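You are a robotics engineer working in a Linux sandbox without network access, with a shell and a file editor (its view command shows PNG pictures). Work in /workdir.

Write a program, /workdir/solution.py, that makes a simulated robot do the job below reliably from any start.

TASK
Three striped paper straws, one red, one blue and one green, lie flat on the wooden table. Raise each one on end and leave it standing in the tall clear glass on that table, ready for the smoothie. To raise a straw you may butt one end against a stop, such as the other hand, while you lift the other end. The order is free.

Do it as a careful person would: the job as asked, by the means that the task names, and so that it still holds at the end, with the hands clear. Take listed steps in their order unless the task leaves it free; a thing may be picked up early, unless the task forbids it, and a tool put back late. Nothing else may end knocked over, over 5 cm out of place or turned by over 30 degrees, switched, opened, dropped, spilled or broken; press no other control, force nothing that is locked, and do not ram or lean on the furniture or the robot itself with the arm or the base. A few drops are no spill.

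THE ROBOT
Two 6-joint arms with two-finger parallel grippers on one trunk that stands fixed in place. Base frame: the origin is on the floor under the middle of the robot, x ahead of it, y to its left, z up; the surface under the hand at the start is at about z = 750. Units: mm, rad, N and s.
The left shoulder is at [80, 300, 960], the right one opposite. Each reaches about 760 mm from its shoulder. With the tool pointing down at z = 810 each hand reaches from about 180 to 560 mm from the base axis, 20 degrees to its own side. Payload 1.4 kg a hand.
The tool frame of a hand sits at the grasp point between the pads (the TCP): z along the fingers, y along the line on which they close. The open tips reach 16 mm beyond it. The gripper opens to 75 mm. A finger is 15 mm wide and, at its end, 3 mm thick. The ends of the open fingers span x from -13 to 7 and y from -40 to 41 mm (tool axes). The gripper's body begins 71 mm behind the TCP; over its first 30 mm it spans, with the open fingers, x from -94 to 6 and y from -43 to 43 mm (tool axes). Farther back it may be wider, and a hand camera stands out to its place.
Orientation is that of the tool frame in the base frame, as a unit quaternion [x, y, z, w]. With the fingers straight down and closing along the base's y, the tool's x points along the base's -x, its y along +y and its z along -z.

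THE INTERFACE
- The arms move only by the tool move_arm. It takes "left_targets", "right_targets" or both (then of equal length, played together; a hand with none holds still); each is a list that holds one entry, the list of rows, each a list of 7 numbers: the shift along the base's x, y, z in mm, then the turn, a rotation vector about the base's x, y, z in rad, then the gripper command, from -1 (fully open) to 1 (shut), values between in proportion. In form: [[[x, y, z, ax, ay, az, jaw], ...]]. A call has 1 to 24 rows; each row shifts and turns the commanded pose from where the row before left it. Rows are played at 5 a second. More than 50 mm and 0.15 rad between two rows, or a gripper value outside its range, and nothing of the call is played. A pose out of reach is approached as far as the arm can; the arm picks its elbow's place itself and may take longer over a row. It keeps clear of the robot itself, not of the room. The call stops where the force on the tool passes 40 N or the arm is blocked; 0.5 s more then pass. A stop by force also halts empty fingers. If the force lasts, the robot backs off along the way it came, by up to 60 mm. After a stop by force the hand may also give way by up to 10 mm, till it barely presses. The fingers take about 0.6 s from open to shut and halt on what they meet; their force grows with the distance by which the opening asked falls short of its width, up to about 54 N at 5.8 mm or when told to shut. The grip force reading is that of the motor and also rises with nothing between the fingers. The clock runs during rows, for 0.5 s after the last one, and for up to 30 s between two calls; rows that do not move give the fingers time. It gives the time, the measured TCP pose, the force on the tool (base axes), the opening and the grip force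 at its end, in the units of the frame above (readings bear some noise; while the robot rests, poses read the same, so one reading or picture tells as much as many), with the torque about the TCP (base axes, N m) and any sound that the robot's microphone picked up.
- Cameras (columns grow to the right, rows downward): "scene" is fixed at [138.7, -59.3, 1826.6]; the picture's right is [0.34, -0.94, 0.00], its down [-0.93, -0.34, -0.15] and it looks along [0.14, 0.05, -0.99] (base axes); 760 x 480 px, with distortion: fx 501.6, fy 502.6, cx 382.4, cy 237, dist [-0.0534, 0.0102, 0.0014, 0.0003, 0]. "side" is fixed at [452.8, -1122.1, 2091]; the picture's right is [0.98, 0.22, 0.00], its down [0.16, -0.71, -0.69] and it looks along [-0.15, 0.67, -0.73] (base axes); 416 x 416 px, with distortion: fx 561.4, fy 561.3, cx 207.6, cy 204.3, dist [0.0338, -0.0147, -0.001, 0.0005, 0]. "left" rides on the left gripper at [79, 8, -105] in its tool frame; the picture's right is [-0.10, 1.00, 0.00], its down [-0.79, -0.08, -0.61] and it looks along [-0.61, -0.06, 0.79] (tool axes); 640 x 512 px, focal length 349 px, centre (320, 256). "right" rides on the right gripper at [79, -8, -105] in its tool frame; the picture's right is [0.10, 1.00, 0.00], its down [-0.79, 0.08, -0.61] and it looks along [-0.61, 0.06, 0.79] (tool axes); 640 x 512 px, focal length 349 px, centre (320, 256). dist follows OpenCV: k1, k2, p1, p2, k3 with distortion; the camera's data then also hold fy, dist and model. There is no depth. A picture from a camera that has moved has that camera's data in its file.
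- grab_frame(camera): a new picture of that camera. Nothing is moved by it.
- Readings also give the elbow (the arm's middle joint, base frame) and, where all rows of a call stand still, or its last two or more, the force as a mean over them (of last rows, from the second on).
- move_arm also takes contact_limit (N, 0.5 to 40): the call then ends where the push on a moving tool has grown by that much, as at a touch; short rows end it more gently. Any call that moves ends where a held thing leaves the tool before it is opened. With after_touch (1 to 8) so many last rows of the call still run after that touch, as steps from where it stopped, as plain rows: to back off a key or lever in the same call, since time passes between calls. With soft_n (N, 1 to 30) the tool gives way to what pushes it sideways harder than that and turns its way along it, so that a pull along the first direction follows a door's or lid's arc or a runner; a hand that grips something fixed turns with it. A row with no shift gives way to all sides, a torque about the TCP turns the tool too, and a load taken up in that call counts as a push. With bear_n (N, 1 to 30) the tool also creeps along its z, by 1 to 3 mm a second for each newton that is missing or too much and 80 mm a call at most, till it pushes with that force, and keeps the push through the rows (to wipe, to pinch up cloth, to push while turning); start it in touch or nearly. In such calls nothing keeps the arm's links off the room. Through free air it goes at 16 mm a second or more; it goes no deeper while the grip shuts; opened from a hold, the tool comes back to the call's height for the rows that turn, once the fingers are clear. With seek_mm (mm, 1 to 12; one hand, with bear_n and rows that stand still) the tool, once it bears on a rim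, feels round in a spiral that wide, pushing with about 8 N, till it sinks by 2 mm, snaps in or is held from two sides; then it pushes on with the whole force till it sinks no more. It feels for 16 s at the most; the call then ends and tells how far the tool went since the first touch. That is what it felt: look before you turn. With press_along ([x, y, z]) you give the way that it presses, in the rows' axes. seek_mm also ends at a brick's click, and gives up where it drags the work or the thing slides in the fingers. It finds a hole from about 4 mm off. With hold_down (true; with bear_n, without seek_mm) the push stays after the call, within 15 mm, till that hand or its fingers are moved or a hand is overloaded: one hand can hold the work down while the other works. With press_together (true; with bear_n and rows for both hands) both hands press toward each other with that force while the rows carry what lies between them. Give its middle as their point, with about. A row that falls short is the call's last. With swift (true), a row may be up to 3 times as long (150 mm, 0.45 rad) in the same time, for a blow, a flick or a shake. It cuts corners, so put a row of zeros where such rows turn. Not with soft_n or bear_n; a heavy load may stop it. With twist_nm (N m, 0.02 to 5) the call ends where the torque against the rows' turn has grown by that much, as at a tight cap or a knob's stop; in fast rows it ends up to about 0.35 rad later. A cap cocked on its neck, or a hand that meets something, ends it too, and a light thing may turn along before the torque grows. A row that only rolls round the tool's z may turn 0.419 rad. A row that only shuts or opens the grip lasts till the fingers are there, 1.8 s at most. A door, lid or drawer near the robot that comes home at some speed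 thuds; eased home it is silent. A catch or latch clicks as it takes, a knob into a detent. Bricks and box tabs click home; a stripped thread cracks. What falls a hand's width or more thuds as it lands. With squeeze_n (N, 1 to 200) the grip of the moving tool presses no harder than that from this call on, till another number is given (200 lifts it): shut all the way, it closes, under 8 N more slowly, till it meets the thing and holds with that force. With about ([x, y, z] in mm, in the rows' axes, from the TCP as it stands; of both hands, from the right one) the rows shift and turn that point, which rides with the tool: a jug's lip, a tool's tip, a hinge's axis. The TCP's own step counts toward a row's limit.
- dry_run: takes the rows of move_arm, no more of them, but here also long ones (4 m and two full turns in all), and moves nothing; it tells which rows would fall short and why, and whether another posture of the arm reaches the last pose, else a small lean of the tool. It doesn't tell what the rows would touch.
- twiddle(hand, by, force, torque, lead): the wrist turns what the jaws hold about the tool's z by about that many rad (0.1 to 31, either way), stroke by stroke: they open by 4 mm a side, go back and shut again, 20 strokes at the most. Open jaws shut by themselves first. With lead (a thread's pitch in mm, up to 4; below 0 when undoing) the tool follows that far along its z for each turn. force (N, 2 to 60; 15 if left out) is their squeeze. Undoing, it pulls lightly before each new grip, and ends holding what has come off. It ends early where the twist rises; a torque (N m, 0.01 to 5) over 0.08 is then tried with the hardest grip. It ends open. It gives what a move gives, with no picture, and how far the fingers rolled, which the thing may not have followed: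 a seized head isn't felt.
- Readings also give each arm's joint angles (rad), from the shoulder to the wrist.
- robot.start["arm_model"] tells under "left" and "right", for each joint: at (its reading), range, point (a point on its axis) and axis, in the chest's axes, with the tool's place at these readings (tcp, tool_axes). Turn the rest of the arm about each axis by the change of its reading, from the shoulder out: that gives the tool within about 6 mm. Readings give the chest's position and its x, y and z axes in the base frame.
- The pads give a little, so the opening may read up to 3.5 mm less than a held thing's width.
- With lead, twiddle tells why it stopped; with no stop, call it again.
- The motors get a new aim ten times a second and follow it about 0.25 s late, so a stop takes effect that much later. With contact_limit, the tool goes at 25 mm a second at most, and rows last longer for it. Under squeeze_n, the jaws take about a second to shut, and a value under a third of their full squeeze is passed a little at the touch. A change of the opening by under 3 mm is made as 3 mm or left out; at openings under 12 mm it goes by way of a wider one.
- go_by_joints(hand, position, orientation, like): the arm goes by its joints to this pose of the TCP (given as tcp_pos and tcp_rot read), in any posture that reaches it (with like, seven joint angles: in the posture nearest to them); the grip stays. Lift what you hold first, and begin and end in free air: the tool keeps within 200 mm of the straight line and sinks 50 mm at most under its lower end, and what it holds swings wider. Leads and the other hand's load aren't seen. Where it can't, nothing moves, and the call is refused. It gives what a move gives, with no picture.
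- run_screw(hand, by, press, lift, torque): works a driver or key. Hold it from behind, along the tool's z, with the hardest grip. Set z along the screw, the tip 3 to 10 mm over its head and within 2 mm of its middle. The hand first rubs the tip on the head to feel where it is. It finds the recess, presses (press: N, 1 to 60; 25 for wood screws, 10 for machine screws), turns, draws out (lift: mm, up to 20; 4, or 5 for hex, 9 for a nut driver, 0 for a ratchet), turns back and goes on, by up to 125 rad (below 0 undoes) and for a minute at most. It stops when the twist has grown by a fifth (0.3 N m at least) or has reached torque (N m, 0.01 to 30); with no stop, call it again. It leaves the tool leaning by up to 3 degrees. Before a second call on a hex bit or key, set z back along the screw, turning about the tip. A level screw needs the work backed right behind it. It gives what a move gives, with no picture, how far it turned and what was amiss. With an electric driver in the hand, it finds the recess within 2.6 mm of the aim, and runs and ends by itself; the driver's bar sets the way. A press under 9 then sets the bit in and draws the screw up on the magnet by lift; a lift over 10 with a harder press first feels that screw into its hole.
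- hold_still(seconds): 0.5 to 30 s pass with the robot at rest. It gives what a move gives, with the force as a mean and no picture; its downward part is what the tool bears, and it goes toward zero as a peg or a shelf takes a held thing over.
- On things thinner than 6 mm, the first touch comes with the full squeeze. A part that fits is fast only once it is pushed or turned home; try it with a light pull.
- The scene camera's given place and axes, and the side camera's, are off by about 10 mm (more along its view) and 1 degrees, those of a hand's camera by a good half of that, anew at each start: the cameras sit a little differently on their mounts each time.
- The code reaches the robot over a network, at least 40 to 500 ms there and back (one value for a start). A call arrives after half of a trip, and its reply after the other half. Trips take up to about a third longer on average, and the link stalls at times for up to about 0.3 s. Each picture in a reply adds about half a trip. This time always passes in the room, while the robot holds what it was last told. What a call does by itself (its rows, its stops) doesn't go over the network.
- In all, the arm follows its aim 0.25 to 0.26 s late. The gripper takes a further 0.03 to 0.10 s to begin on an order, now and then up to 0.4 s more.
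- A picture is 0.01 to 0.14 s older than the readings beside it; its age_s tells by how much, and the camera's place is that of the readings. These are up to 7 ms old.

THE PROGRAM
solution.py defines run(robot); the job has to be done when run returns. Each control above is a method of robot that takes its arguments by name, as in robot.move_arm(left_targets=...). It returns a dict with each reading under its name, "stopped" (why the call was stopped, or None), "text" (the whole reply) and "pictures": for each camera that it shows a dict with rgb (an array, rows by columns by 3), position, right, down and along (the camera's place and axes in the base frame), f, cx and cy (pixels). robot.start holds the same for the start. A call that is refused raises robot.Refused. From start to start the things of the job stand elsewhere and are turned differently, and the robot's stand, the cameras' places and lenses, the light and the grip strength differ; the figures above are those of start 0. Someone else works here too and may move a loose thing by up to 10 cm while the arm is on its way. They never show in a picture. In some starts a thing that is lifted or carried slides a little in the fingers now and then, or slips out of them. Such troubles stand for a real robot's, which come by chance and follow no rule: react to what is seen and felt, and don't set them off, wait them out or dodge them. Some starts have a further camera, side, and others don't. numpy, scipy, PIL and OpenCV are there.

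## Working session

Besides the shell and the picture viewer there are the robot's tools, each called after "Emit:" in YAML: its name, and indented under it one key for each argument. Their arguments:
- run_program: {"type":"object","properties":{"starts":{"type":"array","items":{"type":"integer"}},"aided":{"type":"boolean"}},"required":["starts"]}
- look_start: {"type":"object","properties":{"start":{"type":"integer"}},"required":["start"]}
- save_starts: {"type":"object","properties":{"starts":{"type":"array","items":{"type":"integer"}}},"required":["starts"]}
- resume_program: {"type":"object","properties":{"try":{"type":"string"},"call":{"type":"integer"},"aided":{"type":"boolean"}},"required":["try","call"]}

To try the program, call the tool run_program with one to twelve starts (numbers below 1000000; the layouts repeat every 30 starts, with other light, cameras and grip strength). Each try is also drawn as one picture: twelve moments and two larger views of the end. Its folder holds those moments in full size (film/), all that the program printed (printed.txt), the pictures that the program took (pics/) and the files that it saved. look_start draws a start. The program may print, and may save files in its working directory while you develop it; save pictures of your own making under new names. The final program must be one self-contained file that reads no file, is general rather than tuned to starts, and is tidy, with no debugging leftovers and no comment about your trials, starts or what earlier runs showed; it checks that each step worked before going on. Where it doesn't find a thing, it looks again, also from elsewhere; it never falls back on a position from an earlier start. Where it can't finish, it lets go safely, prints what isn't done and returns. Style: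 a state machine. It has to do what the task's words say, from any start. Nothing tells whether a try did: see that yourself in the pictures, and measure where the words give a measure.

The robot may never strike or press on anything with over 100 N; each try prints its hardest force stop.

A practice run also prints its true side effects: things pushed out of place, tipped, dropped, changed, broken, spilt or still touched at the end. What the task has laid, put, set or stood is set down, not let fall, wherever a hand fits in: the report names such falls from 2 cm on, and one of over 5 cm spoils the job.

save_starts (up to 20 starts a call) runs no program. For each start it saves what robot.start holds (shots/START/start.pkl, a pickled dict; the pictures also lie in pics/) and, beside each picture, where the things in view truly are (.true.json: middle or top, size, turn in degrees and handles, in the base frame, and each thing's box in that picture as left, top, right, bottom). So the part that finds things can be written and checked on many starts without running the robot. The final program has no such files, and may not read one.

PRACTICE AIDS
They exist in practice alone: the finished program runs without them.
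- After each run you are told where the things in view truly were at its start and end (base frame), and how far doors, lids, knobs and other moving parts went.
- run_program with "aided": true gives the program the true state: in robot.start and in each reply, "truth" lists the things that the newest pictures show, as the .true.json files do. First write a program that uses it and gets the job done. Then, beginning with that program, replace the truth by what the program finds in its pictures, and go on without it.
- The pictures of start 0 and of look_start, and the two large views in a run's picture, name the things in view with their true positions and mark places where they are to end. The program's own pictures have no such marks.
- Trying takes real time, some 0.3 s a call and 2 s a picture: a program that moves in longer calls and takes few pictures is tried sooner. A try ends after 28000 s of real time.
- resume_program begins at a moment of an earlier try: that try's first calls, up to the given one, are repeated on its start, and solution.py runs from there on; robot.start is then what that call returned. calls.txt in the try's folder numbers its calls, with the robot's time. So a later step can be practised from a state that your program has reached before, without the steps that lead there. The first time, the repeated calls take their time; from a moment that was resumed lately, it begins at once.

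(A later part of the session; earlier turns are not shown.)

```bash
cd /workdir && python3 dev/scan.py runs/010_* && wc -l src/*.py solution.py
```

```text
010_start10
  r p0 t0 o20 c0.0 r13:26 r9:2 r9:2 T0,-0,F4 H13/1° H14/-0° A2 U20r-20d12 U20r1d1m1 I19z-0d0m2 I20z-1d0m1 F8 D142 ov21 =1
  l p0 t0 o20 c0.3 b12:11 b10:4 b10:2 T0,-1,F5 H12/0° H14/-0° A2 U18r-13d11 U18r-0d0m3 I17z2d0m1 I14z3d0m2 F7 D136 ov20 =2
  l p0 t0 o100 RELAY c4.6 g16:8 g17:2 g18:2 T1,-1,F5 H12/2° [176] LAY_DOWN F9
  l p0 t0 o20 c0.0 g12:9 g9:3 g9:2 T1,-1,F4 H12/2° H13/1° A3 U18r-14d14 U19r0d1m1 I16z-0d0m2 I18z2d0m1 F6 D133 ov20 =3
010_start12
  l p10 t0 o20 c2.5 g13:41 g7:7 g8:2 T6,2,F12 H14/9° H15/9° A5 U19r-17d27 U18r-1d1 U20r-1d0m2 I19z-0d1m2 I19z1d0m1 F7 D138 ov17 =1
  l p10 t0 o20 c4.1 b10:18 b8:5 b8:2 T2,1,F5 H14/11° H14/11° A1 U19r-14d8 U19r-1d1m2 I18z0d0m1 I19z1d0m3 F7 D138 ov19 =2
  r p0 t0 o100 RELAY c4.6 r19:4 r20:5 r19:3 T1,0,F4 H13/-3° [191] LAY_DOWN F9
  r p10 t0 o20 c1.3 r12:5 r11:5 r10:2 T3,1,F8 H14/9° H14/9° A2 U16r-3d7 U19r3d2m1 I18z-0d0m2 I18z4d0m4 F9 D137 ov23 =3
010_start13
  r p0 t0 o20 c0.6 r11:25 r11:4 r10:2 T1,1,F5 H14/-1° H14/-1° A4 U18r-11d22 U20r2d1m1 I18z-2d1m0 I19z-2d0m2 F6 D132 ov21 =1
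  l p10 t0 o20 c2.0 b12:8 b10:4 b9:2 T2,1,F8 H15/11° H16/11° A4 U18r-10d11 U21r1d0m1 I19z-1d1m1 I18z-0d1m1 F6 D133 ov21 =2
  l p10 t0 o20 c2.1 g8:20
    !! approach: the glass has been moved
   
  l p10 t0 o20 c2.2 g8:20
    !! approach: the glass has been moved
   
  l p0 t-5 o100 RELAY c6.1 g19:23 g18:4 g18:1 T1,1,F9 H13/2° [214] LAY_DOWN F7
  r p0 t0 o20 c0.4 g13:7 g10:3 g10:3 T1,1,F2 H14/2° H14/2° A1 U19r-16d7 U19r-3d3m5 I18z1d1m1 I19z4d1m1 F7 D139 ov17 =3
010_start14
  r p0 t0 o20 c0.2 r14:9 r10:2 r10:1 T1,-0,F6 H13/-0° H14/1° A1 U18r-14d2 U19r-0d3m1 I19z0d1m1 I18z2d0m1 F8 D140 ov20 =1
  l p10 t0 o20 c2.7 g14:25 g9:7 g9:4 T4,1,F6 H14/12° H14/13° A2 U19r-16d15 U19r-4d3m4 I19z-0d1m3 I19z0d1m3 F6 D134 ov15 =2
  l p10 t0 o20 c2.7 b7:16 b9:7 b9:2 T3,0,F6 H14/12° H16/12° A2 U19r-19d8 U20r-2d3m6 I19z-0d0m1 I18z1d1m4 F7 D138 ov17 =3
010_start15
  l p0 t0 o20 c0.0 b11:18 b10:7 b10:3 T2,-1,F6 H12/-4° H12/-4° A8 U17r4d13 U19r8d1m2 I18z-0d0m2 I17z0d0m1 F7 D136 ov25 =1
  l p0 t0 o20 c0.5 g11:15 g10:6 g10:4 T3,-0,F7 H12/-3° H11/-3° A4 U14r13d19 U18r-0d3m3 I18z0d1m1 I18z0d1m1 F8 D138 ov20 =2
  r p0 t5 o20 c0.4 r13:21 r11:9 r11:5 T1,-0,F4 H13/-1° H14/-1° A4 U19r-34d16 U19r1d5m6 U19r-0d0m2 I17z-0d1m1 I18z2d1m1 F8 D140 ov10 =3
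010_start16
  r p0 t0 o20 c0.2 b11:21 b10:4 b10:3 T2,0,F5 H13/0° H14/-0° A2 U19r-17d13 U19r-0d3m4 I17z-0d0m1 I13z-0d0m2 F9 D142 ov20 =1
  r p0 t0 o20 c0.2 r13:3 r11:5 r11:2 T0,0,F8 H14/1° H14/1° A2 U18r-8d14 U18r-1d0m1 I17z-1d1m1 I18z0d0m1 F7 D139 ov19 =2
  r p0 t0 o20 c0.1 g12:9 g10:4 g10:2 T0,0,F8 H13/1° H13/0° A2 U19r-18d15 U19r1d2m2 I17z-1d0m1 I20z1d0m1 F8 D141 ov21 =3
010_start17
  l p-10 t0 o20 c0.6 b13:23 b9:2 b9:2 T2,1,F4 H12/-11° H13/-10° A1 U19r-13d10 U19r1d1m2 I18z1d2m1 I18z4d1m3 F7 D136 ov21 =1
  r p0 t0 o20 c1.4 g12:5 g10:2 g10:2 T1,-1,F4 H12/0° H13/2° A2 U15r0d7 U19r-0d3m4 I19z-1d0m2 I20z-1d1m2 F8 D140 ov20 =2
  r p-10 t0 o155 RELAY c5.6 r22:3 r20:0 r22:7 T1,1,F1 H14/-11° [208] LAY_DOWN F8
  l p0 t0 o20 c0.0 r13:10 r9:4 r9:1 T1,-1,F4 H12/2° H14/2° A1 U20r-17d5 U20r-0d0m3 I20z2d1m1 I20z4d1m3 F8 D139 ov19 =3
010_start18
  l p0 t0 o20 c0.0 g10:17 g9:3 g9:2 T0,-1,F6 H12/-0° H12/0° A5 U19r-6d11 U19r-0d2m2 I18z-0d0m2 I18z0d0m1 F7 D135 ov19 =1
  l p0 t0 o20 c0.7 b11:12 b9:1 b9:1 T1,-1,F4 H11/-0° H12/-0° A2 U18r-9d6 U19r-0d1m3 I19z0d0m0 I16z1d1m0 F7 D138 ov20 =2
  r p-10 t0 o100 RELAY c5.4 r22:10 r18:4 r19:4 T1,0,F2 H14/-10° [179] LAY_DOWN F9
  r p0 t0 o20 c0.0 r12:5 r10:5 r10:1 T2,0,F3 H12/-0° H13/2° A1 U18r-11d3 U19r-1d0m1 I17z0d0m1 I18z2d0m3 F8 D139 ov19 =3
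   114 src/p0_head.py
   170 src/p1_kin.py
   407 src/p2_vision.py
   271 src/p3_plan.py
   137 src/p4_arms.py
   556 src/p5_job.py
  1655 solution.py
  3310 total
```

```bash
cd /workdir && cat src/p5_job.py
```

```text
# ---------------------------------------------------------------- the job

MOST_SETBACKS, MOST_STEPS = 24, 220
RING_STRENGTH = 0.06


class State(Enum):
    SURVEY = auto()
    SEARCH = auto()
    CHOOSE = auto()
    APPROACH = auto()
    GRASP = auto()
    LAY_DOWN = auto()
    CARRY = auto()
    ALIGN = auto()
    LOWER = auto()
    RELEASE = auto()
    CHECK = auto()
    RECOVER = auto()
    FINISH = auto()


def parked_pose(hand):
    return tool_pose(hand, np.array([1.25 * SIDE[hand], -0.1, 1.7, 1.2, 0.0, 0.0]))


def waiting_pose(hand):
    """A pose over the table's side from which the hand does not hide the glass."""
    return tool_pose(hand, np.array([0.05 * SIDE[hand], 0.3, 1.55, 1.25, 0.0, 0.0]))


def unseen_length(sighting):
    return max(STRAW_LENGTH - sighting.span - 2 * END_MARGIN, 0.0)


def runs_along(points, straw, within):
    return segment_distance(points, straw.at(-40.0), straw.at(STRAW_LENGTH + 40.0)).max() < within


class Job:
    """The state machine. Each state is the method of its name and returns the next state."""

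    def __init__(self, robot):
        self.arms = Arms(robot)
        for hand in SIDE:
            self.arms.calibrate(hand, robot.start["pictures"][hand])
        self.scene_shift = np.zeros(3)
        self.scene_errors = [np.zeros(3)]
        self.rim = None
        self.standing = {}
        self.lying = []
        self.failed = []
        self.doubted = []
        self.shunned = []
        self.setbacks = self.searches = self.carries = 0
        self.searched = False
        self.hand = self.colour = self.target = self.plan = self.descent = None
        self.insertions = self.wood_room = self.rim_seen = None
        self.find_glass(View(robot.start["pictures"]["scene"]))

    def run(self):
        state = State.SURVEY
        for _ in range(MOST_STEPS):
            if state is State.FINISH or self.setbacks > MOST_SETBACKS:
                break
            note(f"[{self.arms.reading['time_s']:.0f}] {state.name}")  # DEV
            try:
                state = getattr(self, state.name.lower())()
            except Setback as setback:
                print(f"{state.name.lower()}: {setback}")
                self.setbacks += 1
                state = State.RECOVER
        self.finish()

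    # ---- what is known of the table

    @property
    def held(self):
        return self.arms.held[self.hand]

    @property
    def room(self):
        things = [found.straw.points(2)[:, 0].max() for found in self.lying]
        if self.rim is None:
            return Room(wall_x=max([750.0] + things))
        standing = tuple(straw.shifted(self.rim) for straw in self.standing.values())
        return Room(self.rim, standing, max([750.0, self.rim[0] + 70.0] + things))

    @property
    def others(self):
        return [found.straw for found in self.lying if found is not self.target]

    def scene(self):
        return View(self.arms.picture("scene"), self.scene_shift)

    def find_glass(self, view):
        rim, strength = ring_search(view, TABLE_MIDDLE + GLASS_HEIGHT * UP, TABLE_REACH)
        note(f"   ring {rim} {strength:.3f}")  # DEV
        if strength > RING_STRENGTH:
            self.rim = rim
        return strength > RING_STRENGTH

    def glass_has_moved(self, view):
        before = self.rim
        return self.find_glass(view) and np.linalg.norm(self.rim - before) > 15.0

    def note_lying(self, view, doubted=()):
        """Add the straws in this picture that are not yet known; a hidden part is put where it would be hidden."""
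        for found in sorted(lying_straws(view), key=lambda found: -found.stripes):
            note(f"   lying {found.straw.end} {found.straw.far_end} n{found.stripes} c{found.contrast:.2f}")  # DEV
            seen = np.linspace(*found.seen, 12)
            if any(runs_along(seen, old.straw, 12.0) for old in self.lying):
                continue
            if not found.whole:
                if (len(self.lying) + len(self.standing) >= len(COLOURS) or any(runs_along(seen, s, 30.0) for s in doubted)
                        or self.rim is not None and self.room.in_line_with_glass(view.place, seen).mean() > 0.85):
                    note("      ignored")  # DEV
                    continue
                options = [found.straw, found.straw.shifted(-unseen_length(found) * found.straw.way)]
                unseen = [(self.room.hides(view.place, option.points(20)) | ~view.shows(option.points(20))).sum()
                          for option in options]
                found.straw = options[int(np.argmax(unseen))]
            self.lying.append(found)

    def shift_scene(self, shift):
        """Give all that the scene camera has shown this correction."""
        change, self.scene_shift = shift - self.scene_shift, shift
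        self.rim = None if self.rim is None else self.rim + change
        for found in self.lying:
            found.straw = found.straw.shifted(change)

    def settle_scene(self):
        """Correct the scene camera by all that the hands' cameras have shown of its error."""
        self.shift_scene(np.median(self.scene_errors, axis=0))

    def note_standing(self, view, rim, colours):
        """Look for these straws in the glass and keep their places, counted from the rim."""
        guess = Straw(rim + (STRAW_LENGTH - GLASS_DEPTH) * UP, -UP)
        for colour in colours:
            for found in straws_near(view, guess, 30.0, 0.42, colour, least=7):
                straw = found.straw.shifted(-rim)
                crossing = straw.at(-straw.end[2] / straw.way[2])
                foot = crossing - straw.way * GLASS_DEPTH / straw.way[2]
                note(f"   standing? {colour} n{found.stripes} top {straw.end} cross {crossing} foot {foot} seen {found.seen[:, 2] - rim[2]}")  # DEV
                if (np.linalg.norm(crossing) < RIM_RADIUS + 12.0 and straw.way[2] < -0.85
                        and found.seen[0, 2] < rim[2] + 75.0 and found.seen[1, 2] < rim[2] - 15.0):
                    self.standing[colour] = Straw(foot - straw.way * STRAW_LENGTH, straw.way)
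                    break

    def see_rim(self, view):
        """The rim as the watching hand sees it. The view is set upright by it, as the hand's readings are not true."""
        found = self.rim_seen and rim_from_near(view, self.rim_seen[0], 25.0) or rim_from_near(view, self.rim, 130.0)
        if not found:
            self.shunned.append(view.place)
            raise Setback("the rim is not in view")
        self.rim_seen = found
        view.set_upright(*found)
        return found[0]

    def watch_from(self, hand, pose):
        """Go to a watching pose, then turn the hand about its camera till the rim shows where it was meant to."""
        arms, self.rim_seen = self.arms, None
        arms.opening[hand] = FULL_OPENING
        arms.travel(hand, pose, self.room)
        rim = self.see_rim(arms.view(hand))
        if np.linalg.norm(level(rim - self.rim)) < 50.0:
            self.scene_errors.append(self.scene_shift + level(rim - self.rim))
        place, axes = arms.pose(hand)
        meant = unit((self.rim - pose[0]) @ pose[1] - CAMERA_PLACE)
        spin = turn_between(axes @ meant, unit(rim - place - axes @ CAMERA_PLACE))
        aimed = turn(spin) @ pose[1]
        aimed = (pose[0] + (pose[1] - aimed) @ CAMERA_PLACE, aimed)
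        note(f"   aim off {np.degrees(spin @ axes)}")  # DEV
        q, room = joints_for(hand, *aimed), replace(self.room, other_arm=arms.balls(OTHER[hand]))
        if np.linalg.norm(spin) > 0.08 and joint_room(q) > 0.03 and room.clearance(hand, q, FULL_OPENING) > 20.0:
            arms.travel(hand, aimed, self.room)

    def park(self):
        """Swing both arms out of the scene camera's way, first the one that holds nothing near the glass."""
        for hand in sorted(SIDE, key=lambda hand: hand == self.hand):
            if self.rim is None and self.arms.pose(hand)[0][2] < RIM_Z + 70.0:
                self.arms.shift(hand, (RIM_Z + 90.0 - self.arms.pose(hand)[0][2]) * UP)
            self.arms.travel(hand, parked_pose(hand), self.room)

    # ---- states

    def survey(self):
        """Find the glass and the lying straws with the scene camera."""
        self.park()
        self.settle_scene()
        view = self.scene()
        self.lying, self.target, self.searched = [], None, False
        if not self.find_glass(view):
            self.rim = None
            return State.SEARCH
        self.wood_room = bare_wood(view)
        self.note_lying(view, self.doubted)
        if self.lying:
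            return State.CHOOSE
        return State.FINISH if len(self.standing) == len(COLOURS) else State.SEARCH

    def search(self):
        """Look with the hands' cameras for what the scene camera does not show."""
        self.searches, self.searched = self.searches + 1, True
        if self.searches > 3:
            return State.FINISH
        if self.rim is not None:
            for hand in SIDE:
                pose, cost = plan_watch(hand, self.room, shunned=self.shunned)
                if np.isfinite(cost) and len(self.standing) < len(COLOURS):
                    self.watch_from(hand, pose)
                    view = self.arms.view(hand)
                    self.note_standing(view, self.see_rim(view), COLOURS)
                    self.shunned.append(view.place)
                    self.park()
            if len(self.standing) == len(COLOURS):
                return State.FINISH
        for hand in SIDE:
            self.arms.opening[hand] = FULL_OPENING
            for swing, pitch in product((0.0, -0.6), (1.75, 1.35, 0.95)):
                q = np.array([swing * SIDE[hand], 0.15, 1.35, min(pitch, 1.5), 0.0, 0.0])
                q[2] += pitch - q[3]
                self.arms.travel(hand, tool_pose(hand, q), self.room)
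                view = self.arms.view(hand)
                if self.rim is None:
                    found = rim_from_near(view, TABLE_MIDDLE + GLASS_HEIGHT * UP, 400.0)
                    self.rim = found and view.on_plane(found[0], RIM_Z * UP, UP)
                self.note_lying(view)
            self.park()
        self.wood_room = self.wood_room or bare_wood(self.scene())
        return State.CHOOSE if self.lying and self.rim is not None else State.SURVEY

    def choose(self):
        """Take the straw that is easiest, by a grasp that has not failed before."""
        self.insertions = insertion_costs(self.room)
        options = []
        for self.target in self.lying:
            for grasp in plan_grasps(self.target.straw, self.others, self.room, self.insertions):
                repeats = sum(hand == grasp.hand and np.linalg.norm(point - grasp.point) < 20.0
                              for hand, point in self.failed)
                if repeats < 3:
                    options.append((grasp.cost + 2.5 * repeats + 8.0 * (self.target.stripes < 11), grasp, self.target))
        if not options:
            self.target = None
            return State.SEARCH
        _, self.plan, self.target = min(options, key=lambda option: option[0])
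        self.hand, self.colour = self.plan.hand, None
        self.failed.append((self.hand, self.plan.point))
        g = self.plan; note(f"   plan {g.hand} at {g.point} way {g.straw.way} pitch {np.degrees(g.pitch):.0f} tilt {np.degrees(g.tilt):.0f} over {g.overhang} relay {g.relay} cost {g.cost:.1f}")  # DEV
        return State.APPROACH

    def approach(self):
        """Come down on the straw, measuring it anew at each height."""
        arms, hand = self.arms, self.hand
        arms.opening[hand] = FULL_OPENING
        arms.travel(hand, plan_first_look(self.plan, self.room), self.room)
        expected = self.plan.straw
        self.doubted.append(expected)
        straw = self.see_lying(50.0, 0.2)
        self.doubted.pop()
        self.confirm_scene()
        if self.target.whole and not self.searched:
            self.shift_scene(self.scene_shift + level(straw.at(self.plan.overhang) - expected.at(self.plan.overhang)))
            self.scene_errors.append(self.scene_shift)
        self.adapt_grasp(straw)

        arms.opening[hand] = GRASP_OPENING
        arms.travel(hand, self.plan.pose(62.0), self.room)
        self.plan.straw = self.see_lying(22.0, 0.12)
        if self.glass_has_moved(self.scene()):
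            raise Setback("the glass has been moved")
        arms.reach(hand, self.plan.pose(24.0), step=12.0)
        self.plan.straw = self.see_lying(12.0, 0.1)
        return State.GRASP

    def see_lying(self, width, angle):
        """The straw that is to be grasped, as the hand's own camera sees it."""
        guess, view = self.plan.straw, self.arms.view(self.hand)
        sightings = [found for found in straws_near(view, guess, width, angle, self.colour, lying=True)
                     if abs(found.seen[:, 2].mean() - TABLE_Z) < 32.0 and found.straw.way @ guess.way > np.cos(angle + 0.15)]
        if not sightings:
            raise Setback("the straw is not where it was seen")
        found = min(sightings, key=lambda found: segment_distance(found.seen, guess.at(-60.0), guess.at(260.0)).sum()
                    - found.stripes)
        self.colour, straw = found.colour, found.straw
        expected = (guess.end - straw.end) @ straw.way
        before, after = end_beyond(view, found.seen[0], -straw.way), end_beyond(view, found.seen[1], straw.way)
        if before is not None:
            slide = END_MARGIN - before
        elif after is not None:
            slide = END_MARGIN + found.span + after - STRAW_LENGTH
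        else:
            slide = np.clip(expected, -unseen_length(found), 0.0)
        if self.target.whole and abs(slide - expected) > width + 10.0:
            raise Setback("the straw's end is not where it was seen")
        point, way = straw.at(slide + self.plan.overhang), unit(level(straw.way))
        note(f"   seen {found.colour} n{found.stripes} m{found.misfit:.2f} moved {point - self.plan.point} slide {slide:.1f}/{expected:.1f} slope {np.degrees(straw.way[2]):.1f} yaw {np.degrees(np.cross(guess.way, way)[2]):.1f} z {point[2]:.1f}")  # DEV
        return Straw(point - way * self.plan.overhang, way)

    def confirm_scene(self):
        """Check that neither the glass nor a lying straw in plain view has been moved."""
        view = self.scene()
        if self.glass_has_moved(view):
            raise Setback("the glass has been moved")
        centres, radii = self.arms.balls(self.hand)
        for found in self.lying:
            points = found.straw.points(20)
            hidden = blocked(view.place, points, centres, radii + 15.0) | self.room.hides(view.place, points)
            if found.whole and not self.searched and hidden.mean() < 0.4:
                again = trace_straw(view, found.straw, None, (-60.0, STRAW_LENGTH + 60.0))
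                if not again or segment_distance(laid_flat(view, again).seen, points[0], points[-1]).max() > 10.0:
                    raise Setback("a straw has been moved")

    def adapt_grasp(self, straw):
        """Plan the grasp again for the straw as it is now known."""
        grasps = plan_grasps(straw, self.others, self.room, self.insertions, [self.hand], [False])
        grasps = [grasp for grasp in grasps if abs(grasp.overhang - self.plan.overhang) < 40.0]
        if not grasps:
            raise Setback("the straw cannot be taken from this side")
        self.plan = min(grasps, key=lambda grasp: grasp.cost + abs(grasp.pitch - self.plan.pitch) * 3.0)

    def grasp(self):
        """Set the finger tips lightly on the table round the straw, pinch it and lift it."""
        arms, hand = self.arms, self.hand
        arms.reach(hand, self.plan.pose(9.0), step=8.0, within=2.5)
        arms.shift(hand, self.plan.pose()[0] - arms.pose(hand)[0] - 6.0 * UP, step=5.0)
        for _ in range(3):
            miss = self.plan.pose()[0] - arms.pose(hand)[0]
            if miss[2] > -1.0:
                break
            note(f"   again {-miss}")  # DEV
            arms.shift(hand, level(miss) / 2 - 3.0 * UP)
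        note(f"   touch miss {arms.pose(hand)[0] - self.plan.pose()[0]} F {arms.reading[hand + '_ft_force']}")  # DEV
        arms.grip(hand, 0.0)
        note(f"   closed {arms.gap(hand)} F {arms.reading[hand + '_finger_force']}")  # DEV
        if not arms.has_straw(hand):
            raise Setback("the fingers have missed the straw")
        arms.held[hand], self.carries = self.plan.held, 0
        out = way_out(self.plan.straw, self.room)
        if out.any():
            arms.shift(hand, 26.0 * UP, step=8.0)
            arms.shift(hand, out, step=12.0)
            arms.shift(hand, (LIFT_HEIGHT - 16.0) * UP)
        else:
            arms.shift(hand, (LIFT_HEIGHT + 10.0) * UP, step=12.0)
        self.lying = [found for found in self.lying if found is not self.target]
        self.failed.pop()
        self.settle_scene()
        self.see_held()
        return State.LAY_DOWN if self.plan.relay else State.CARRY

    def see_held(self):
        """Measure how the straw lies in the fingers, where enough of it shows."""
        pose, view = self.arms.pose(self.hand), self.arms.view(self.hand)
        for found in straws_near(view, self.held.in_base(pose), 10.0, 0.15, self.colour, least=5):
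            straw = found.straw.in_tool(pose)
            pinch = straw.at((FINGER_TIP - straw.end) @ straw.way)
            note(f"   held n{found.stripes} pinch {pinch} way {np.degrees(straw.way[1:])} first {(FINGER_TIP - straw.end) @ straw.way:.1f} gap {self.arms.gap(self.hand)}")  # DEV
            if np.linalg.norm(pinch - FINGER_TIP) < 12.0:
                overhang = (FINGER_TIP - self.held.end) @ self.held.way
                self.arms.held[self.hand] = Straw(pinch * [1.0, 0.0, 1.0] - overhang * straw.way, straw.way)
                return

    def lay_down(self):
        """Lay the straw flat where it can be taken well."""
        arms, hand = self.arms, self.hand
        self.glass_has_moved(self.scene())
        pose = plan_laying(hand, self.held, self.others, self.room, self.insertions, self.wood_room)
        if pose is None:
            raise Setback("there is no place to lay the straw")
        note(f"   lay at {self.held.in_base(pose)}")  # DEV
        arms.travel(hand, (pose[0] + LIFT_HEIGHT * UP, pose[1]), self.room)
        if self.glass_has_moved(self.scene()):
            return State.LAY_DOWN
        arms.reach(hand, (pose[0] + 25.0 * UP, pose[1]), step=12.0, tries=2)
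        arms.feel_down(hand, 56.0)
        arms.held[hand] = None
        arms.grip(hand, RELEASE_OPENING)
        arms.shift(hand, LIFT_HEIGHT * UP, step=12.0)
        return State.SURVEY

    def carry(self):
        """Turn the straw upright over the glass and bring the other hand's camera to watch it."""
        arms, hand, watcher = self.arms, self.hand, OTHER[self.hand]
        self.carries += 1
        if not self.find_glass(self.scene()):
            arms.travel(hand, waiting_pose(hand), self.room)
            self.find_glass(self.scene())
        cost, self.descent, pose = plan_insertion(hand, self.held, self.room, self.shunned)
        if not np.isfinite(cost):
            return State.LAY_DOWN
        d = self.descent; note(f"   descent {np.degrees([d.facing, d.sector, d.slant])} cost {d.cost:.1f}/{cost:.1f} watch {pose[0] + pose[1] @ CAMERA_PLACE - self.rim} x {pose[1][:, 0]}")  # DEV
        arms.travel(hand, self.descent_pose(DEPTHS[0]), self.room)
        self.see_held()
        self.watch_from(watcher, pose)
        return State.ALIGN

    def descent_pose(self, depth):
        places, axes = self.descent.poses(self.held, self.rim, [depth])
        return places[0], axes[0]

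    def align(self):
        """Bring the straw's tip over its place in the mouth of the glass, correcting after each look."""
        arms, hand = self.arms, self.hand
        self.see_upright(45.0, 0.25, first_look=True)
        room = replace(self.room, other_arm=arms.balls(OTHER[hand]))
        descents = plan_descents(hand, self.held, room, self.descent.facing + np.radians(np.arange(-30, 31, 10)))
        if not descents:
            self.carries += 1
            raise Setback("the straw cannot go in from here")
        self.descent = min(descents, key=lambda descent: descent.cost + 6.0 * (descent.facing - self.descent.facing) ** 2)
        d = self.descent; note(f"   descent {np.degrees([d.facing, d.sector, d.slant])} cost {d.cost:.1f}")  # DEV
        if np.linalg.norm(level(self.descent_pose(DEPTHS[0])[0] - arms.pose(hand)[0])) > 25.0:
            arms.travel(hand, self.descent_pose(DEPTHS[0]), self.room)
            self.see_upright(25.0, 0.15)
        for _ in range(4):
            self.step_to(DEPTHS[1])
            self.see_upright(18.0, 0.12)
            if self.miss(DEPTHS[1]) < 6.0:
                return State.LOWER
        raise Setback("the straw does not come to its line")

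    def lower(self):
        """Lower the straw along its line till it is felt to stand on the bottom."""
        for depth in DEPTHS[2:-2]:
            self.step_to(depth)
            self.see_inside()
            if self.miss(depth) > 5.0:
                self.step_to(depth)
        self.step_to(DEPTHS[-2], tries=1)
        spare = self.hand_room(self.arms.pose(self.hand)) - 3.0
        self.arms.feel_down(self.hand, np.clip(spare, GLASS_DEPTH - DEPTHS[-2], GLASS_DEPTH - DEPTHS[-2] + 24.0))
        note(f"   tip depth {self.rim[2] - self.held.in_base(self.arms.pose(self.hand)).far_end[2]:.1f} spare {spare:.1f}")  # DEV
        return State.RELEASE

    def hand_room(self, pose):
        q = joints_for(self.hand, *pose)
        gap = replace(self.room, standing=()).clearance(self.hand, q, RELEASE_OPENING, self.held, at_glass=True)
        return gap if joint_room(q) > 0.02 else 0.0

    def step_to(self, depth, tries=3):
        if self.hand_room(self.descent_pose(depth)) < 2.0:
            raise Setback("the hand has no room to lower the straw")
        self.arms.reach(self.hand, self.descent_pose(depth), step=10.0, tries=tries, lever=160.0, within=2.5)

    def miss(self, depth):
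        """How far the straw's tip, or its part at the rim, is aside from where it should be."""
        along = np.array([STRAW_LENGTH, STRAW_LENGTH - max(depth, 0.0)])
        wanted = self.held.in_base(self.descent_pose(depth)).at(along)
        note(f"      miss {depth} {(self.held.in_base(self.arms.pose(self.hand)).at(along) - wanted).ravel()}")  # DEV
        return np.linalg.norm(level(self.held.in_base(self.arms.pose(self.hand)).at(along) - wanted), axis=1).max()

    def upright(self):
        """The held straw as the readings place it: tip first and counted from the rim."""
        return self.held.in_base(self.arms.pose(self.hand)).flipped().shifted(-self.rim)

    def see_upright(self, width, angle, first_look=False):
        """Measure the straw above the glass. A miss in height is first put down to the arm's readings."""
        view = self.arms.view(OTHER[self.hand])
        rim, expected = self.see_rim(view), self.upright()
        sightings = straws_near(view, expected.shifted(rim), width, angle, self.colour, least=8)
        if first_look:
            self.note_standing(view, rim, list(self.standing))
            sightings = sightings or straws_near(view, expected.shifted(self.rim), width, angle, self.colour, least=8)
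        if not sightings:
            self.shunned.append(view.place)
            raise Setback("the held straw is not in view")
        straw = sightings[0].straw.shifted(-rim)
        rise = min(straw.end[2] - expected.end[2], 25.0 if first_look else 5.0)
        note(f"   upright n{sightings[0].stripes} m{sightings[0].misfit:.2f} rise {straw.end[2] - expected.end[2]:.1f} seen rim {rim}")  # DEV
        tip = straw.at((expected.end[2] + rise - straw.end[2]) / straw.way[2])
        if first_look:
            self.adopt(Straw(tip, straw.way), self.rim[2] - np.clip(rise, -25.0, 16.0))
        else:
            self.adopt(Straw(tip, unit(straw.way + expected.way)), self.rim[2])

    def see_inside(self):
        """Measure the straw in the glass, only across the view: its distance does not show well there."""
        view, (rim, axis) = self.arms.view(OTHER[self.hand]), self.rim_seen
        view.set_upright(rim, axis)
        guess = self.upright().shifted(rim)
        for found in straws_near(view, guess, 16.0, 0.12, self.colour, least=8)[:1]:
            first, last = view.on_plane(found.seen, guess.end, frame(guess.way, view.place - guess.middle)[:, 2])
            way = unit(last - first)
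            note(f"   inside n{found.stripes} m{found.misfit:.2f} first {(first - guess.end) @ way:.1f} depth off {(found.seen - [first, last]).mean(0)}")  # DEV
            self.adopt(Straw(first + way * ((guess.end - first) @ way) - rim, way), self.rim[2])

    def adopt(self, straw, rim_height):
        """Put the held straw and the rim where the readings must have them for the straw to stand as seen."""
        pose = self.arms.pose(self.hand)
        pinch = self.held.in_base(pose).at((FINGER_TIP - self.held.end) @ self.held.way)
        tip = pinch + straw.way * (rim_height + straw.end[2] - pinch[2]) / straw.way[2]
        before = self.rim  # DEV
        self.rim = tip - straw.end
        self.arms.held[self.hand] = Straw(tip, straw.way).flipped().in_tool(pose)
        note(f"      tip {straw.end} lean {np.degrees(straw.way[:2])} rim {self.rim} d{self.rim - before} over {(FINGER_TIP - self.held.end) @ self.held.way:.1f} way {np.degrees(self.held.way[1:])}")  # DEV

    def release(self):
        """Let go of the straw, which now rests on the bottom, and draw the fingers back."""
        arms, hand = self.arms, self.hand
        arms.held[hand] = None
        arms.grip(hand, RELEASE_OPENING)
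        arms.shift(hand, self.descent.withdrawal(), step=8.0)
        return State.CHECK

    def check(self):
        """See which straws stand in the glass."""
        self.arms.travel(self.hand, parked_pose(self.hand), self.room)
        view = self.arms.view(OTHER[self.hand])
        self.note_standing(view, self.see_rim(view), COLOURS)
        note(f"   in the glass: {list(self.standing)}")  # DEV
        return State.SURVEY

    def recover(self):
        """Back out of whatever the hand was doing, with the straw if it is still held."""
        arms, hand = self.arms, self.hand
        if hand is None:
            return State.SURVEY
        if not arms.has_straw(hand):
            arms.held[hand] = None
            if arms.opening[hand] == 0.0:
                arms.grip(hand, RELEASE_OPENING)
        place, axes = arms.pose(hand)
        if self.held is None:
            if place[2] < TABLE_Z + 75.0:
                arms.shift(hand, (TABLE_Z + 85.0 - place[2]) * -axes[:, 2] / -axes[2, 2], step=12.0)
            elif self.descent and self.rim is not None and np.linalg.norm(place - self.rim) < 110.0:
                arms.shift(hand, self.descent.withdrawal(), step=8.0)
            return State.SURVEY
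        tip = self.held.in_base((place, axes)).far_end
        if place[2] > self.rim[2] and self.descent and self.room.glass_distance(tip) < 20.0:
            for depth in DEPTHS[DEPTHS < self.rim[2] - tip[2]][::-1]:
                arms.reach(hand, self.descent_pose(depth), step=10.0, tries=1)
        elif place[2] < TABLE_Z + 60.0:
            arms.shift(hand, (TABLE_Z + 85.0 - place[2]) * UP, step=12.0)
        arms.travel(OTHER[hand], parked_pose(OTHER[hand]), self.room)
        return State.LAY_DOWN if self.plan.relay or self.carries >= 3 else State.CARRY

    def finish(self):
        """Leave nothing in the hands and the hands clear; say what is not done."""
        for step in (self.put_away, self.put_away, self.park, self.park):
            try:
                step()
            except Setback as setback:
                print(f"finish: {setback}")
        missing = [colour for colour in COLOURS if colour not in self.standing]
        print(f"Not seen standing in the glass: {', '.join(missing)}." if missing else "All straws stand in the glass.")

    def put_away(self):
        if self.recover() is not State.SURVEY:
            self.lay_down()


def run(robot):
    np.set_printoptions(precision=1, suppress=True, linewidth=250)  # DEV
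    Job(robot).run()
```

```bash
cd /workdir && cat src/p0_head.py src/p1_kin.py src/p4_arms.py
```

```text
"""Stand three paper straws in a tall glass.

The scene camera finds the straws and the glass. One hand pinches a straw near an end, guided by its own
camera, and turns it upright. The other hand's camera watches the straw and the rim while the straw is
lowered to the bottom of the glass. Units are mm and rad, in the base frame unless a name says otherwise.
"""
from dataclasses import dataclass, replace
from enum import Enum, auto
from itertools import product

import cv2
import numpy as np
from scipy import ndimage
from scipy.optimize import least_squares
from scipy.sparse.csgraph import dijkstra
from scipy.spatial.transform import Rotation

def note(text): open("log.txt", "a").write(str(text) + "\n")  # DEV
import builtins  # DEV
def print(*a, **k): builtins.print(*a, **k); note("!! " + " ".join(map(str, a)))  # DEV
UP = np.array([0.0, 0.0, 1.0])
SIDE = {"left": 1.0, "right": -1.0}
OTHER = {"left": "right", "right": "left"}
COLOURS = ("red", "green", "blue")

TABLE_Z = 750.0
TABLE_MIDDLE, TABLE_REACH = np.array([515.0, 0.0, TABLE_Z]), (425.0, 560.0)
STRAW_LENGTH, STRAW_RADIUS = 197.0, 3.0
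STRIPE_PITCH, STRIPE_COUNT = 8.86, 22
GLASS_HEIGHT, GLASS_DEPTH, GLASS_RADIUS, RIM_RADIUS = 150.0, 136.0, 32.0, 30.5
RIM_Z = TABLE_Z + GLASS_HEIGHT


def unit(v):
    v = np.asarray(v, float)
    return v / np.linalg.norm(v, axis=-1, keepdims=True)


def level(v):
    """The horizontal part of v."""
    return np.asarray(v, float) * [1.0, 1.0, 0.0]


def heading(angle):
    angle = np.asarray(angle, float)
    return np.stack([np.cos(angle), np.sin(angle), np.zeros(angle.shape)], -1)


def turn(vector):
    return Rotation.from_rotvec(vector).as_matrix()


def turn_between(a, b):
    """The rotation vector of the least turn that takes unit vector a to unit vector b."""
    axis = np.cross(a, b)
    sine = np.linalg.norm(axis)
    return axis * np.arctan2(sine, a @ b) / max(sine, 1e-9)


def rotvec(matrix):
    return Rotation.from_matrix(matrix).as_rotvec()


def mesh(*ranges):
    """Every combination of the values, as flat arrays."""
    return [values.ravel() for values in np.meshgrid(*ranges, indexing="ij")]


def frame(first, third):
    """Right-handed axes, as columns, with this first axis and the third one nearest to the given."""
    first, third = np.broadcast_arrays(unit(first), third)
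    third = unit(third - first * (first * third).sum(-1, keepdims=True))
    return np.stack([first, np.cross(third, first), third], -1)


def segment_distance(points, a, b):
    along = np.clip((points - a) @ (b - a) / ((b - a) @ (b - a)), 0.0, 1.0)
    return np.linalg.norm(points - a - along[..., None] * (b - a), axis=-1)


@dataclass
class Straw:
    """A straw's axis: one end and the direction from it to the other."""
    end: np.ndarray
    way: np.ndarray

    def at(self, distance):
        return self.end + np.multiply.outer(distance, self.way)

    def points(self, count):
        """Evenly spaced points from end to end; the end and the way may be arrays."""
        return self.end[..., None, :] + self.way[..., None, :] * np.linspace(0.0, STRAW_LENGTH, count)[:, None]

    @property
    def far_end(self):
        return self.at(STRAW_LENGTH)

    @property
    def middle(self):
        return self.at(STRAW_LENGTH / 2)

    def flipped(self):
        return Straw(self.far_end, -self.way)

    def shifted(self, shift):
        return Straw(self.end + shift, self.way)

    def in_base(self, pose):
        return Straw(pose[0] + pose[1] @ self.end, pose[1] @ self.way)

    def in_tool(self, pose):
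        return Straw((self.end - pose[0]) @ pose[1], self.way @ pose[1])


# ---------------------------------------------------------------- the arm and the room around it

UPPER_ARM, FOREARM, FOREARM_BEND, WRIST_LINK, HAND_LENGTH, HAND_CRANK = 264.0, 252.24, 0.2402, 74.0, 166.3, 44.0
JOINT_LOW = np.array([-2.5, -1.53, 0.42, -1.536, -1.45, -2.059])
JOINT_HIGH = np.array([2.5, 2.05, 3.05, 1.536, 1.45, 2.059])
MOUNT_LOW, MOUNT_HIGH = np.array([-110.0, -455.0, 790.0]), np.array([158.0, 455.0, 856.0])
FULL_OPENING = 75.0
FINGER_TIP = np.array([2.0, 0.0, 13.0])
CAMERA_PLACE = np.array([79.0, 0.0, -105.0])
CLUTTER_HEIGHT = 22.0

# Balls (x, y, z, radius) in the tool frame; a finger's y counts from its pad.
FINGER_BALLS = np.array([[2, 2, 10, 6], [-2, 3, -4, 10], [-4, 6, -25, 11], [-24, 5, -27, 11], [-7, 13, -55, 15],
                         [-42, 12, -52, 15], [-80, 12, -72, 14]], float)
HAND_BALLS = np.array([[x, y, -86, 19] for x in (-12, -44, -76) for y in (-27, 27)]
                      + [[-44, 0, -120, 32], [-44, 0, -160, 36], [15, 0, -120, 12], [48, 0, -116, 12],
                         [86, 0, -113, 24]], float)
TIP_BALLS, ARM_BALLS, STRAW_BALLS = 8, 11, 12


def arm_base(hand):
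    return np.array([60.0, 300.0 * SIDE[hand], 960.0])


def chain(hand, q):
    """The places of the arm's joints and the pose of its tool, for any array of joint vectors."""
    q = np.asarray(q, float)
    out, across = heading(q[..., 0]), heading(q[..., 0] + np.pi / 2)

    def way(pitch):
        return np.sin(pitch)[..., None] * out + np.cos(pitch)[..., None] * UP

    fore, pitch = q[..., 1] + q[..., 2], q[..., 1] + q[..., 2] + q[..., 3]
    shoulder = arm_base(hand) + 20.0 * out
    elbow = shoulder + UPPER_ARM * way(q[..., 1])
    wrist = elbow + FOREARM * way(fore - FOREARM_BEND)
    centre = wrist + WRIST_LINK * way(pitch)
    yaw_axis = way(pitch + np.pi / 2)
    z = np.cos(q[..., 4:5]) * way(pitch) + np.sin(q[..., 4:5]) * across
    x = np.cos(q[..., 5:6]) * yaw_axis + np.sin(q[..., 5:6]) * np.cross(z, yaw_axis)
    return {"shoulder": shoulder, "elbow": elbow, "knuckle": elbow + 60.0 * way(fore - np.pi / 2), "wrist": wrist,
            "motor": centre - 68.0 * yaw_axis, "place": centre + HAND_LENGTH * z + HAND_CRANK * x,
            "axes": np.stack([x, np.cross(z, x), z], -1)}


def tool_pose(hand, q):
    links = chain(hand, q)
    return links["place"], links["axes"]


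def joints_for(hand, place, axes):
    """The elbow-up joint vectors for an array of tool poses; NaN where a pose is out of reach."""
    x, z = axes[..., 0], axes[..., 2]
    centre = place - HAND_LENGTH * z - HAND_CRANK * x - arm_base(hand)
    swing = np.arctan2(centre[..., 1], centre[..., 0])
    out, across = heading(swing), heading(swing + np.pi / 2)
    yaw = np.arcsin(np.clip((z * across).sum(-1), -1.0, 1.0))
    pitch = (np.arctan2((z * out).sum(-1), z[..., 2]) + 0.5) % (2 * np.pi) - 0.5
    yaw_axis = np.cos(pitch)[..., None] * out - np.sin(pitch)[..., None] * UP
    roll = np.arctan2((x * np.cross(z, yaw_axis)).sum(-1), (x * yaw_axis).sum(-1))
    ahead = (centre * out).sum(-1) - 20.0 - WRIST_LINK * np.sin(pitch)
    above = centre[..., 2] - WRIST_LINK * np.cos(pitch)
    cosine = (ahead ** 2 + above ** 2 - UPPER_ARM ** 2 - FOREARM ** 2) / (2 * UPPER_ARM * FOREARM)
    bend = np.where(np.abs(cosine) < 1.0, np.arccos(np.clip(cosine, -1.0, 1.0)), np.nan)
    lift = np.arctan2(ahead, above) - np.arctan2(FOREARM * np.sin(bend), UPPER_ARM + FOREARM * np.cos(bend))
    return np.stack([swing, lift, bend + FOREARM_BEND, pitch - lift - bend - FOREARM_BEND, yaw, roll], -1)


def joint_room(q):
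    """The least distance of any joint from its limits; negative beyond them or out of reach."""
    return np.nan_to_num(np.minimum(q - JOINT_LOW, JOINT_HIGH - q), nan=-9.0).min(-1)


def tool_balls(opening):
    fingers = FINGER_BALLS + [0.0, opening / 2, 0.0, 0.0]
    return np.concatenate([np.stack([fingers, fingers * [1, -1, 1, 1]], 1).reshape(-1, 4), HAND_BALLS])


def body_balls(hand, q, opening, held=None):
    """Centres and radii of balls that cover the hand, then the arm, then the straw held (tool frame)."""
    links = chain(hand, q)

    def carried(points):
        return links["place"][..., None, :] + points @ np.swapaxes(links["axes"], -1, -2)

    def between(a, b, share):
        return links[a] + share * (links[b] - links[a])

    arm = ([links["motor"], links["wrist"]] + [between("wrist", "knuckle", s) for s in (0.25, 0.5, 0.75, 1.0)]
           + [between("elbow", "shoulder", s) for s in (0.0, 0.25, 0.5, 0.75, 1.0)])
    balls = tool_balls(opening)
    centres = [carried(balls[:, :3]), np.stack(arm, -2)]
    radii = [balls[:, 3], [44, 44, 38, 40, 48, 48, 54, 42, 42, 42, 46]]
    if held is not None:
        centres.append(carried(held.at(np.linspace(0.0, STRAW_LENGTH, STRAW_BALLS))))
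        radii.append([STRAW_RADIUS] * STRAW_BALLS)
    return np.concatenate(centres, -2), np.concatenate(radii)


@dataclass
class Room:
    """What an arm has to keep clear of."""
    rim: np.ndarray = None
    standing: tuple = ()
    wall_x: float = 750.0
    other_arm: tuple = None

    def clearance(self, hand, q, opening, held=None, at_table=False, at_glass=False):
        """The least gap of the body; the finger tips may near the table or the straw enter the glass if told."""
        centres, radii = body_balls(hand, np.nan_to_num(q), opening, held)
        index = np.arange(len(radii))
        first_arm = len(FINGER_BALLS) * 2 + len(HAND_BALLS)
        in_hand, is_straw = index < first_arm, index >= first_arm + ARM_BALLS
        is_upper_arm = (index >= first_arm + 7) & ~is_straw

        height = centres[..., 2] - TABLE_Z - CLUTTER_HEIGHT
        gap = np.where(at_table & (index < TIP_BALLS) | (at_table | at_glass) & is_straw, np.inf, height)
        gap = np.minimum(gap, np.where(is_upper_arm, np.inf, mount_distance(centres)))
        gap = np.minimum(gap, self.wall_x - centres[..., 0])
        if self.rim is not None:
            near = self.glass_distance(centres)
            for straw in self.standing:
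                near = np.minimum(near, segment_distance(centres, straw.end, straw.far_end) - STRAW_RADIUS)
            gap = np.minimum(gap, np.where(at_glass & is_straw, np.inf, near))
        if self.other_arm is not None:
            gap = np.minimum(gap, ball_distance(centres, *self.other_arm) - 15.0)
        own = ball_distance(centres, centres[..., is_upper_arm, :], radii[is_upper_arm])
        gap = np.minimum(gap, np.where(in_hand | is_straw, own, np.inf))
        return (gap - radii).min(-1)

    def glass_distance(self, points):
        side = np.linalg.norm(points[..., :2] - self.rim[:2], axis=-1) - GLASS_RADIUS
        above = points[..., 2] - self.rim[2]
        return np.hypot(np.maximum(side, 0.0), np.maximum(above, 0.0)) + np.minimum(np.maximum(side, above), 0.0)

    def hides(self, eye, points):
        """Whether the robot's mount or the glass stands between the eye and each point."""
        rays = points[..., None, :] + unit(eye - points)[..., None, :] * np.arange(10.0, 200.0, 10.0)[:, None]
        distance = mount_distance(rays)
        if self.rim is not None:
            distance = np.minimum(distance, self.glass_distance(rays))
        return distance.min(-1) < 5.0

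    def in_line_with_glass(self, eye, points):
        """Whether a straw that stands in the glass could appear where each point does."""
        rays = points[..., None, :] + unit(eye - points)[..., None, :] * np.arange(0.0, 300.0, 10.0)[:, None]
        return Room(self.rim + (STRAW_LENGTH - GLASS_DEPTH) * UP).glass_distance(rays).min(-1) < 14.0


def mount_distance(points):
    outside = np.maximum(MOUNT_LOW - points, points - MOUNT_HIGH)
    return np.linalg.norm(np.maximum(outside, 0.0), axis=-1) + np.minimum(outside.max(-1), 0.0)


def ball_distance(points, centres, radii):
    """The distance of each point from the nearest of the balls."""
    square = ((points ** 2).sum(-1)[..., :, None] + (centres ** 2).sum(-1)[..., None, :]
              - 2 * points @ np.swapaxes(centres, -1, -2))
    return (np.sqrt(np.maximum(square, 0.0)) - radii).min(-1)


def blocked(eyes, points, centres, radii):
    """Whether a ball stands between each eye and each point."""
    rays, balls = points - eyes[..., None, :], centres - eyes[..., None, :]
    length = np.linalg.norm(rays, axis=-1, keepdims=True)
    ahead = rays / length @ np.swapaxes(balls, -1, -2)
    along = np.clip(ahead, 0.0, length)
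    return ((balls ** 2).sum(-1)[..., None, :] - 2 * along * ahead + along ** 2 < radii ** 2).any(-1)


# ---------------------------------------------------------------- moving

SQUEEZE = 10.0
ROWS_PER_CALL = 24


class Setback(Exception):
    """A step has not worked."""


class Arms:
    """The robot's two arms with what they were last told and what they hold."""

    def __init__(self, robot):
        self.robot, self.reading = robot, robot.start
        self.aim = {hand: self.pose(hand) for hand in SIDE}
        self.opening = {hand: self.gap(hand) for hand in SIDE}
        self.held = dict.fromkeys(SIDE)
        self.camera_shift = dict.fromkeys(SIDE)

    def pose(self, hand):
        return (np.array(self.reading[hand + "_tcp_pos"], float),
                Rotation.from_quat(self.reading[hand + "_tcp_rot"]).as_matrix())

    def gap(self, hand):
        return float(self.reading[hand + "_opening"])

    def has_straw(self, hand):
        return self.opening[hand] == 0.0 and 2.0 < self.gap(hand) < 8.0

    def balls(self, hand):
        return body_balls(hand, joints_for(hand, *self.pose(hand)), self.gap(hand), self.held[hand])

    def calibrate(self, hand, picture):
        if self.camera_shift[hand] is None and self.gap(hand) > 60.0:
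            self.camera_shift[hand] = camera_correction(View(picture), self.pose(hand), self.gap(hand))

    def picture(self, camera):
        return self.robot.grab_frame(camera=camera)["pictures"][camera]

    def view(self, hand):
        picture = self.picture(hand)
        self.calibrate(hand, picture)
        shift = self.camera_shift[hand]
        return View(picture, 0.0 if shift is None else self.pose(hand)[1] @ shift)

    def play(self, hand, places, axes, **options):
        """Send the hand through these poses, one a row."""
        jaw = float(np.clip(1.0 - 2.0 * self.opening[hand] / FULL_OPENING, -1.0, 1.0))
        places, axes = np.r_[[self.aim[hand][0]], places], np.r_[[self.aim[hand][1]], axes]
        rows = np.c_[np.diff(places, axis=0), rotvec(axes[1:] @ np.swapaxes(axes[:-1], -1, -2)),
                     np.full(len(places) - 1, jaw)]
        for part in np.array_split(rows, -(-len(rows) // ROWS_PER_CALL)):
            try:
                self.reading = self.robot.move_arm(**{hand + "_targets": [part.tolist()]}, **options)
                stopped = self.reading["stopped"]
            except self.robot.Refused as refusal:
                stopped = refusal
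            if stopped:
                self.aim[hand] = self.pose(hand)
                raise Setback(f"the {hand} arm stopped: {stopped}")
        self.aim[hand] = (places[-1], axes[-1])
        if np.linalg.norm(self.pose(hand)[0] - places[-1]) > 35.0:
            self.aim[hand] = self.pose(hand)
            raise Setback(f"the {hand} arm fell short")
        if any(self.held[side] is not None and not self.has_straw(side) for side in SIDE):
            raise Setback("the straw has left the fingers")

    def grip(self, hand, opening):
        self.opening[hand] = opening
        place, axes = self.aim[hand]
        self.play(hand, [place] * 2, [axes] * 2, squeeze_n=SQUEEZE)

    def shift(self, hand, shift, spin=np.zeros(3), step=20.0):
        """Move the hand in a straight line and turn it evenly."""
        count = int(max(np.linalg.norm(shift) / step, np.linalg.norm(spin) / 0.06)) + 1
        shares = np.arange(1, count + 1)[:, None] / count
        place, axes = self.aim[hand]
        self.play(hand, place + shares * shift, turn(shares * spin) @ axes)

    def reach(self, hand, pose, step=20.0, tries=3, lever=40.0, within=2.0):
        """Move in a straight line till the readings show this pose; the lever weighs a miss in angle."""
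        for attempt in range(tries):
            place, axes = self.pose(hand)
            shift, spin = pose[0] - place, rotvec(pose[1] @ axes.T)
            if attempt and max(np.linalg.norm(shift), lever * np.linalg.norm(spin)) < within:
                return
            share = 0.8 if attempt else 1.0
            self.shift(hand, share * shift, share * spin, step)

    def feel_down(self, hand, most):
        """Lower the hand in short steps till it no longer follows, then ease the push."""
        heights = [self.pose(hand)[0][2]]
        for _ in range(int(most / 4.0)):
            self.shift(hand, -4.0 * UP)
            heights.append(self.pose(hand)[0][2])
            if len(heights) > 3 and heights[-3] - heights[-1] < 2.0:
                self.shift(hand, 6.0 * UP)
                break
        note(f"   felt {np.diff(heights)} F {self.reading[hand + '_ft_force']}")  # DEV

    def travel(self, hand, pose, room):
        """Go to a pose by a way that is clear of the room and of the other arm."""
        start, goal = joints_for(hand, *self.aim[hand]), joints_for(hand, *pose)
        if np.isnan(start).any():
            start = joints_for(hand, *self.pose(hand))
        if np.isnan(start).any() or np.isnan(goal).any():
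            raise Setback(f"a pose of the {hand} arm is out of reach")
        if np.abs(goal - start).max() < 0.02:
            return
        room = replace(room, other_arm=self.balls(OTHER[hand]))
        opening = max(self.opening[hand], self.gap(hand))
        for margin in (40.0, 25.0, 12.0):
            path = plan_path(hand, start, goal, room, opening, self.held[hand], margin)
            if path is not None:
                break
        else:
            raise Setback(f"the {hand} arm has no clear way")
        for a, b in zip(path, path[1:]):
            self.play(hand, *joint_leg(hand, a, b))
        if np.linalg.norm(self.pose(hand)[0] - pose[0]) > 18.0:
            self.aim[hand] = self.pose(hand)


def joint_leg(hand, start, goal):
    """The poses, one a row, of an eased straight line in joint space."""
    for count in range(2, 400):
        shares = np.linspace(0.0, 1.0, count + 1)
        shares -= 0.7 * np.sin(2 * np.pi * shares) / (2 * np.pi)
        places, axes = tool_pose(hand, start + shares[:, None] * (goal - start))
        if (np.linalg.norm(np.diff(places, axis=0), axis=1).max() < 42.0
                and np.linalg.norm(rotvec(axes[1:] @ np.swapaxes(axes[:-1], -1, -2)), axis=1).max() < 0.14
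                and np.diff(shares).max() * np.abs(goal - start).max() < 0.16):
            break
    return places[1:], axes[1:]
```

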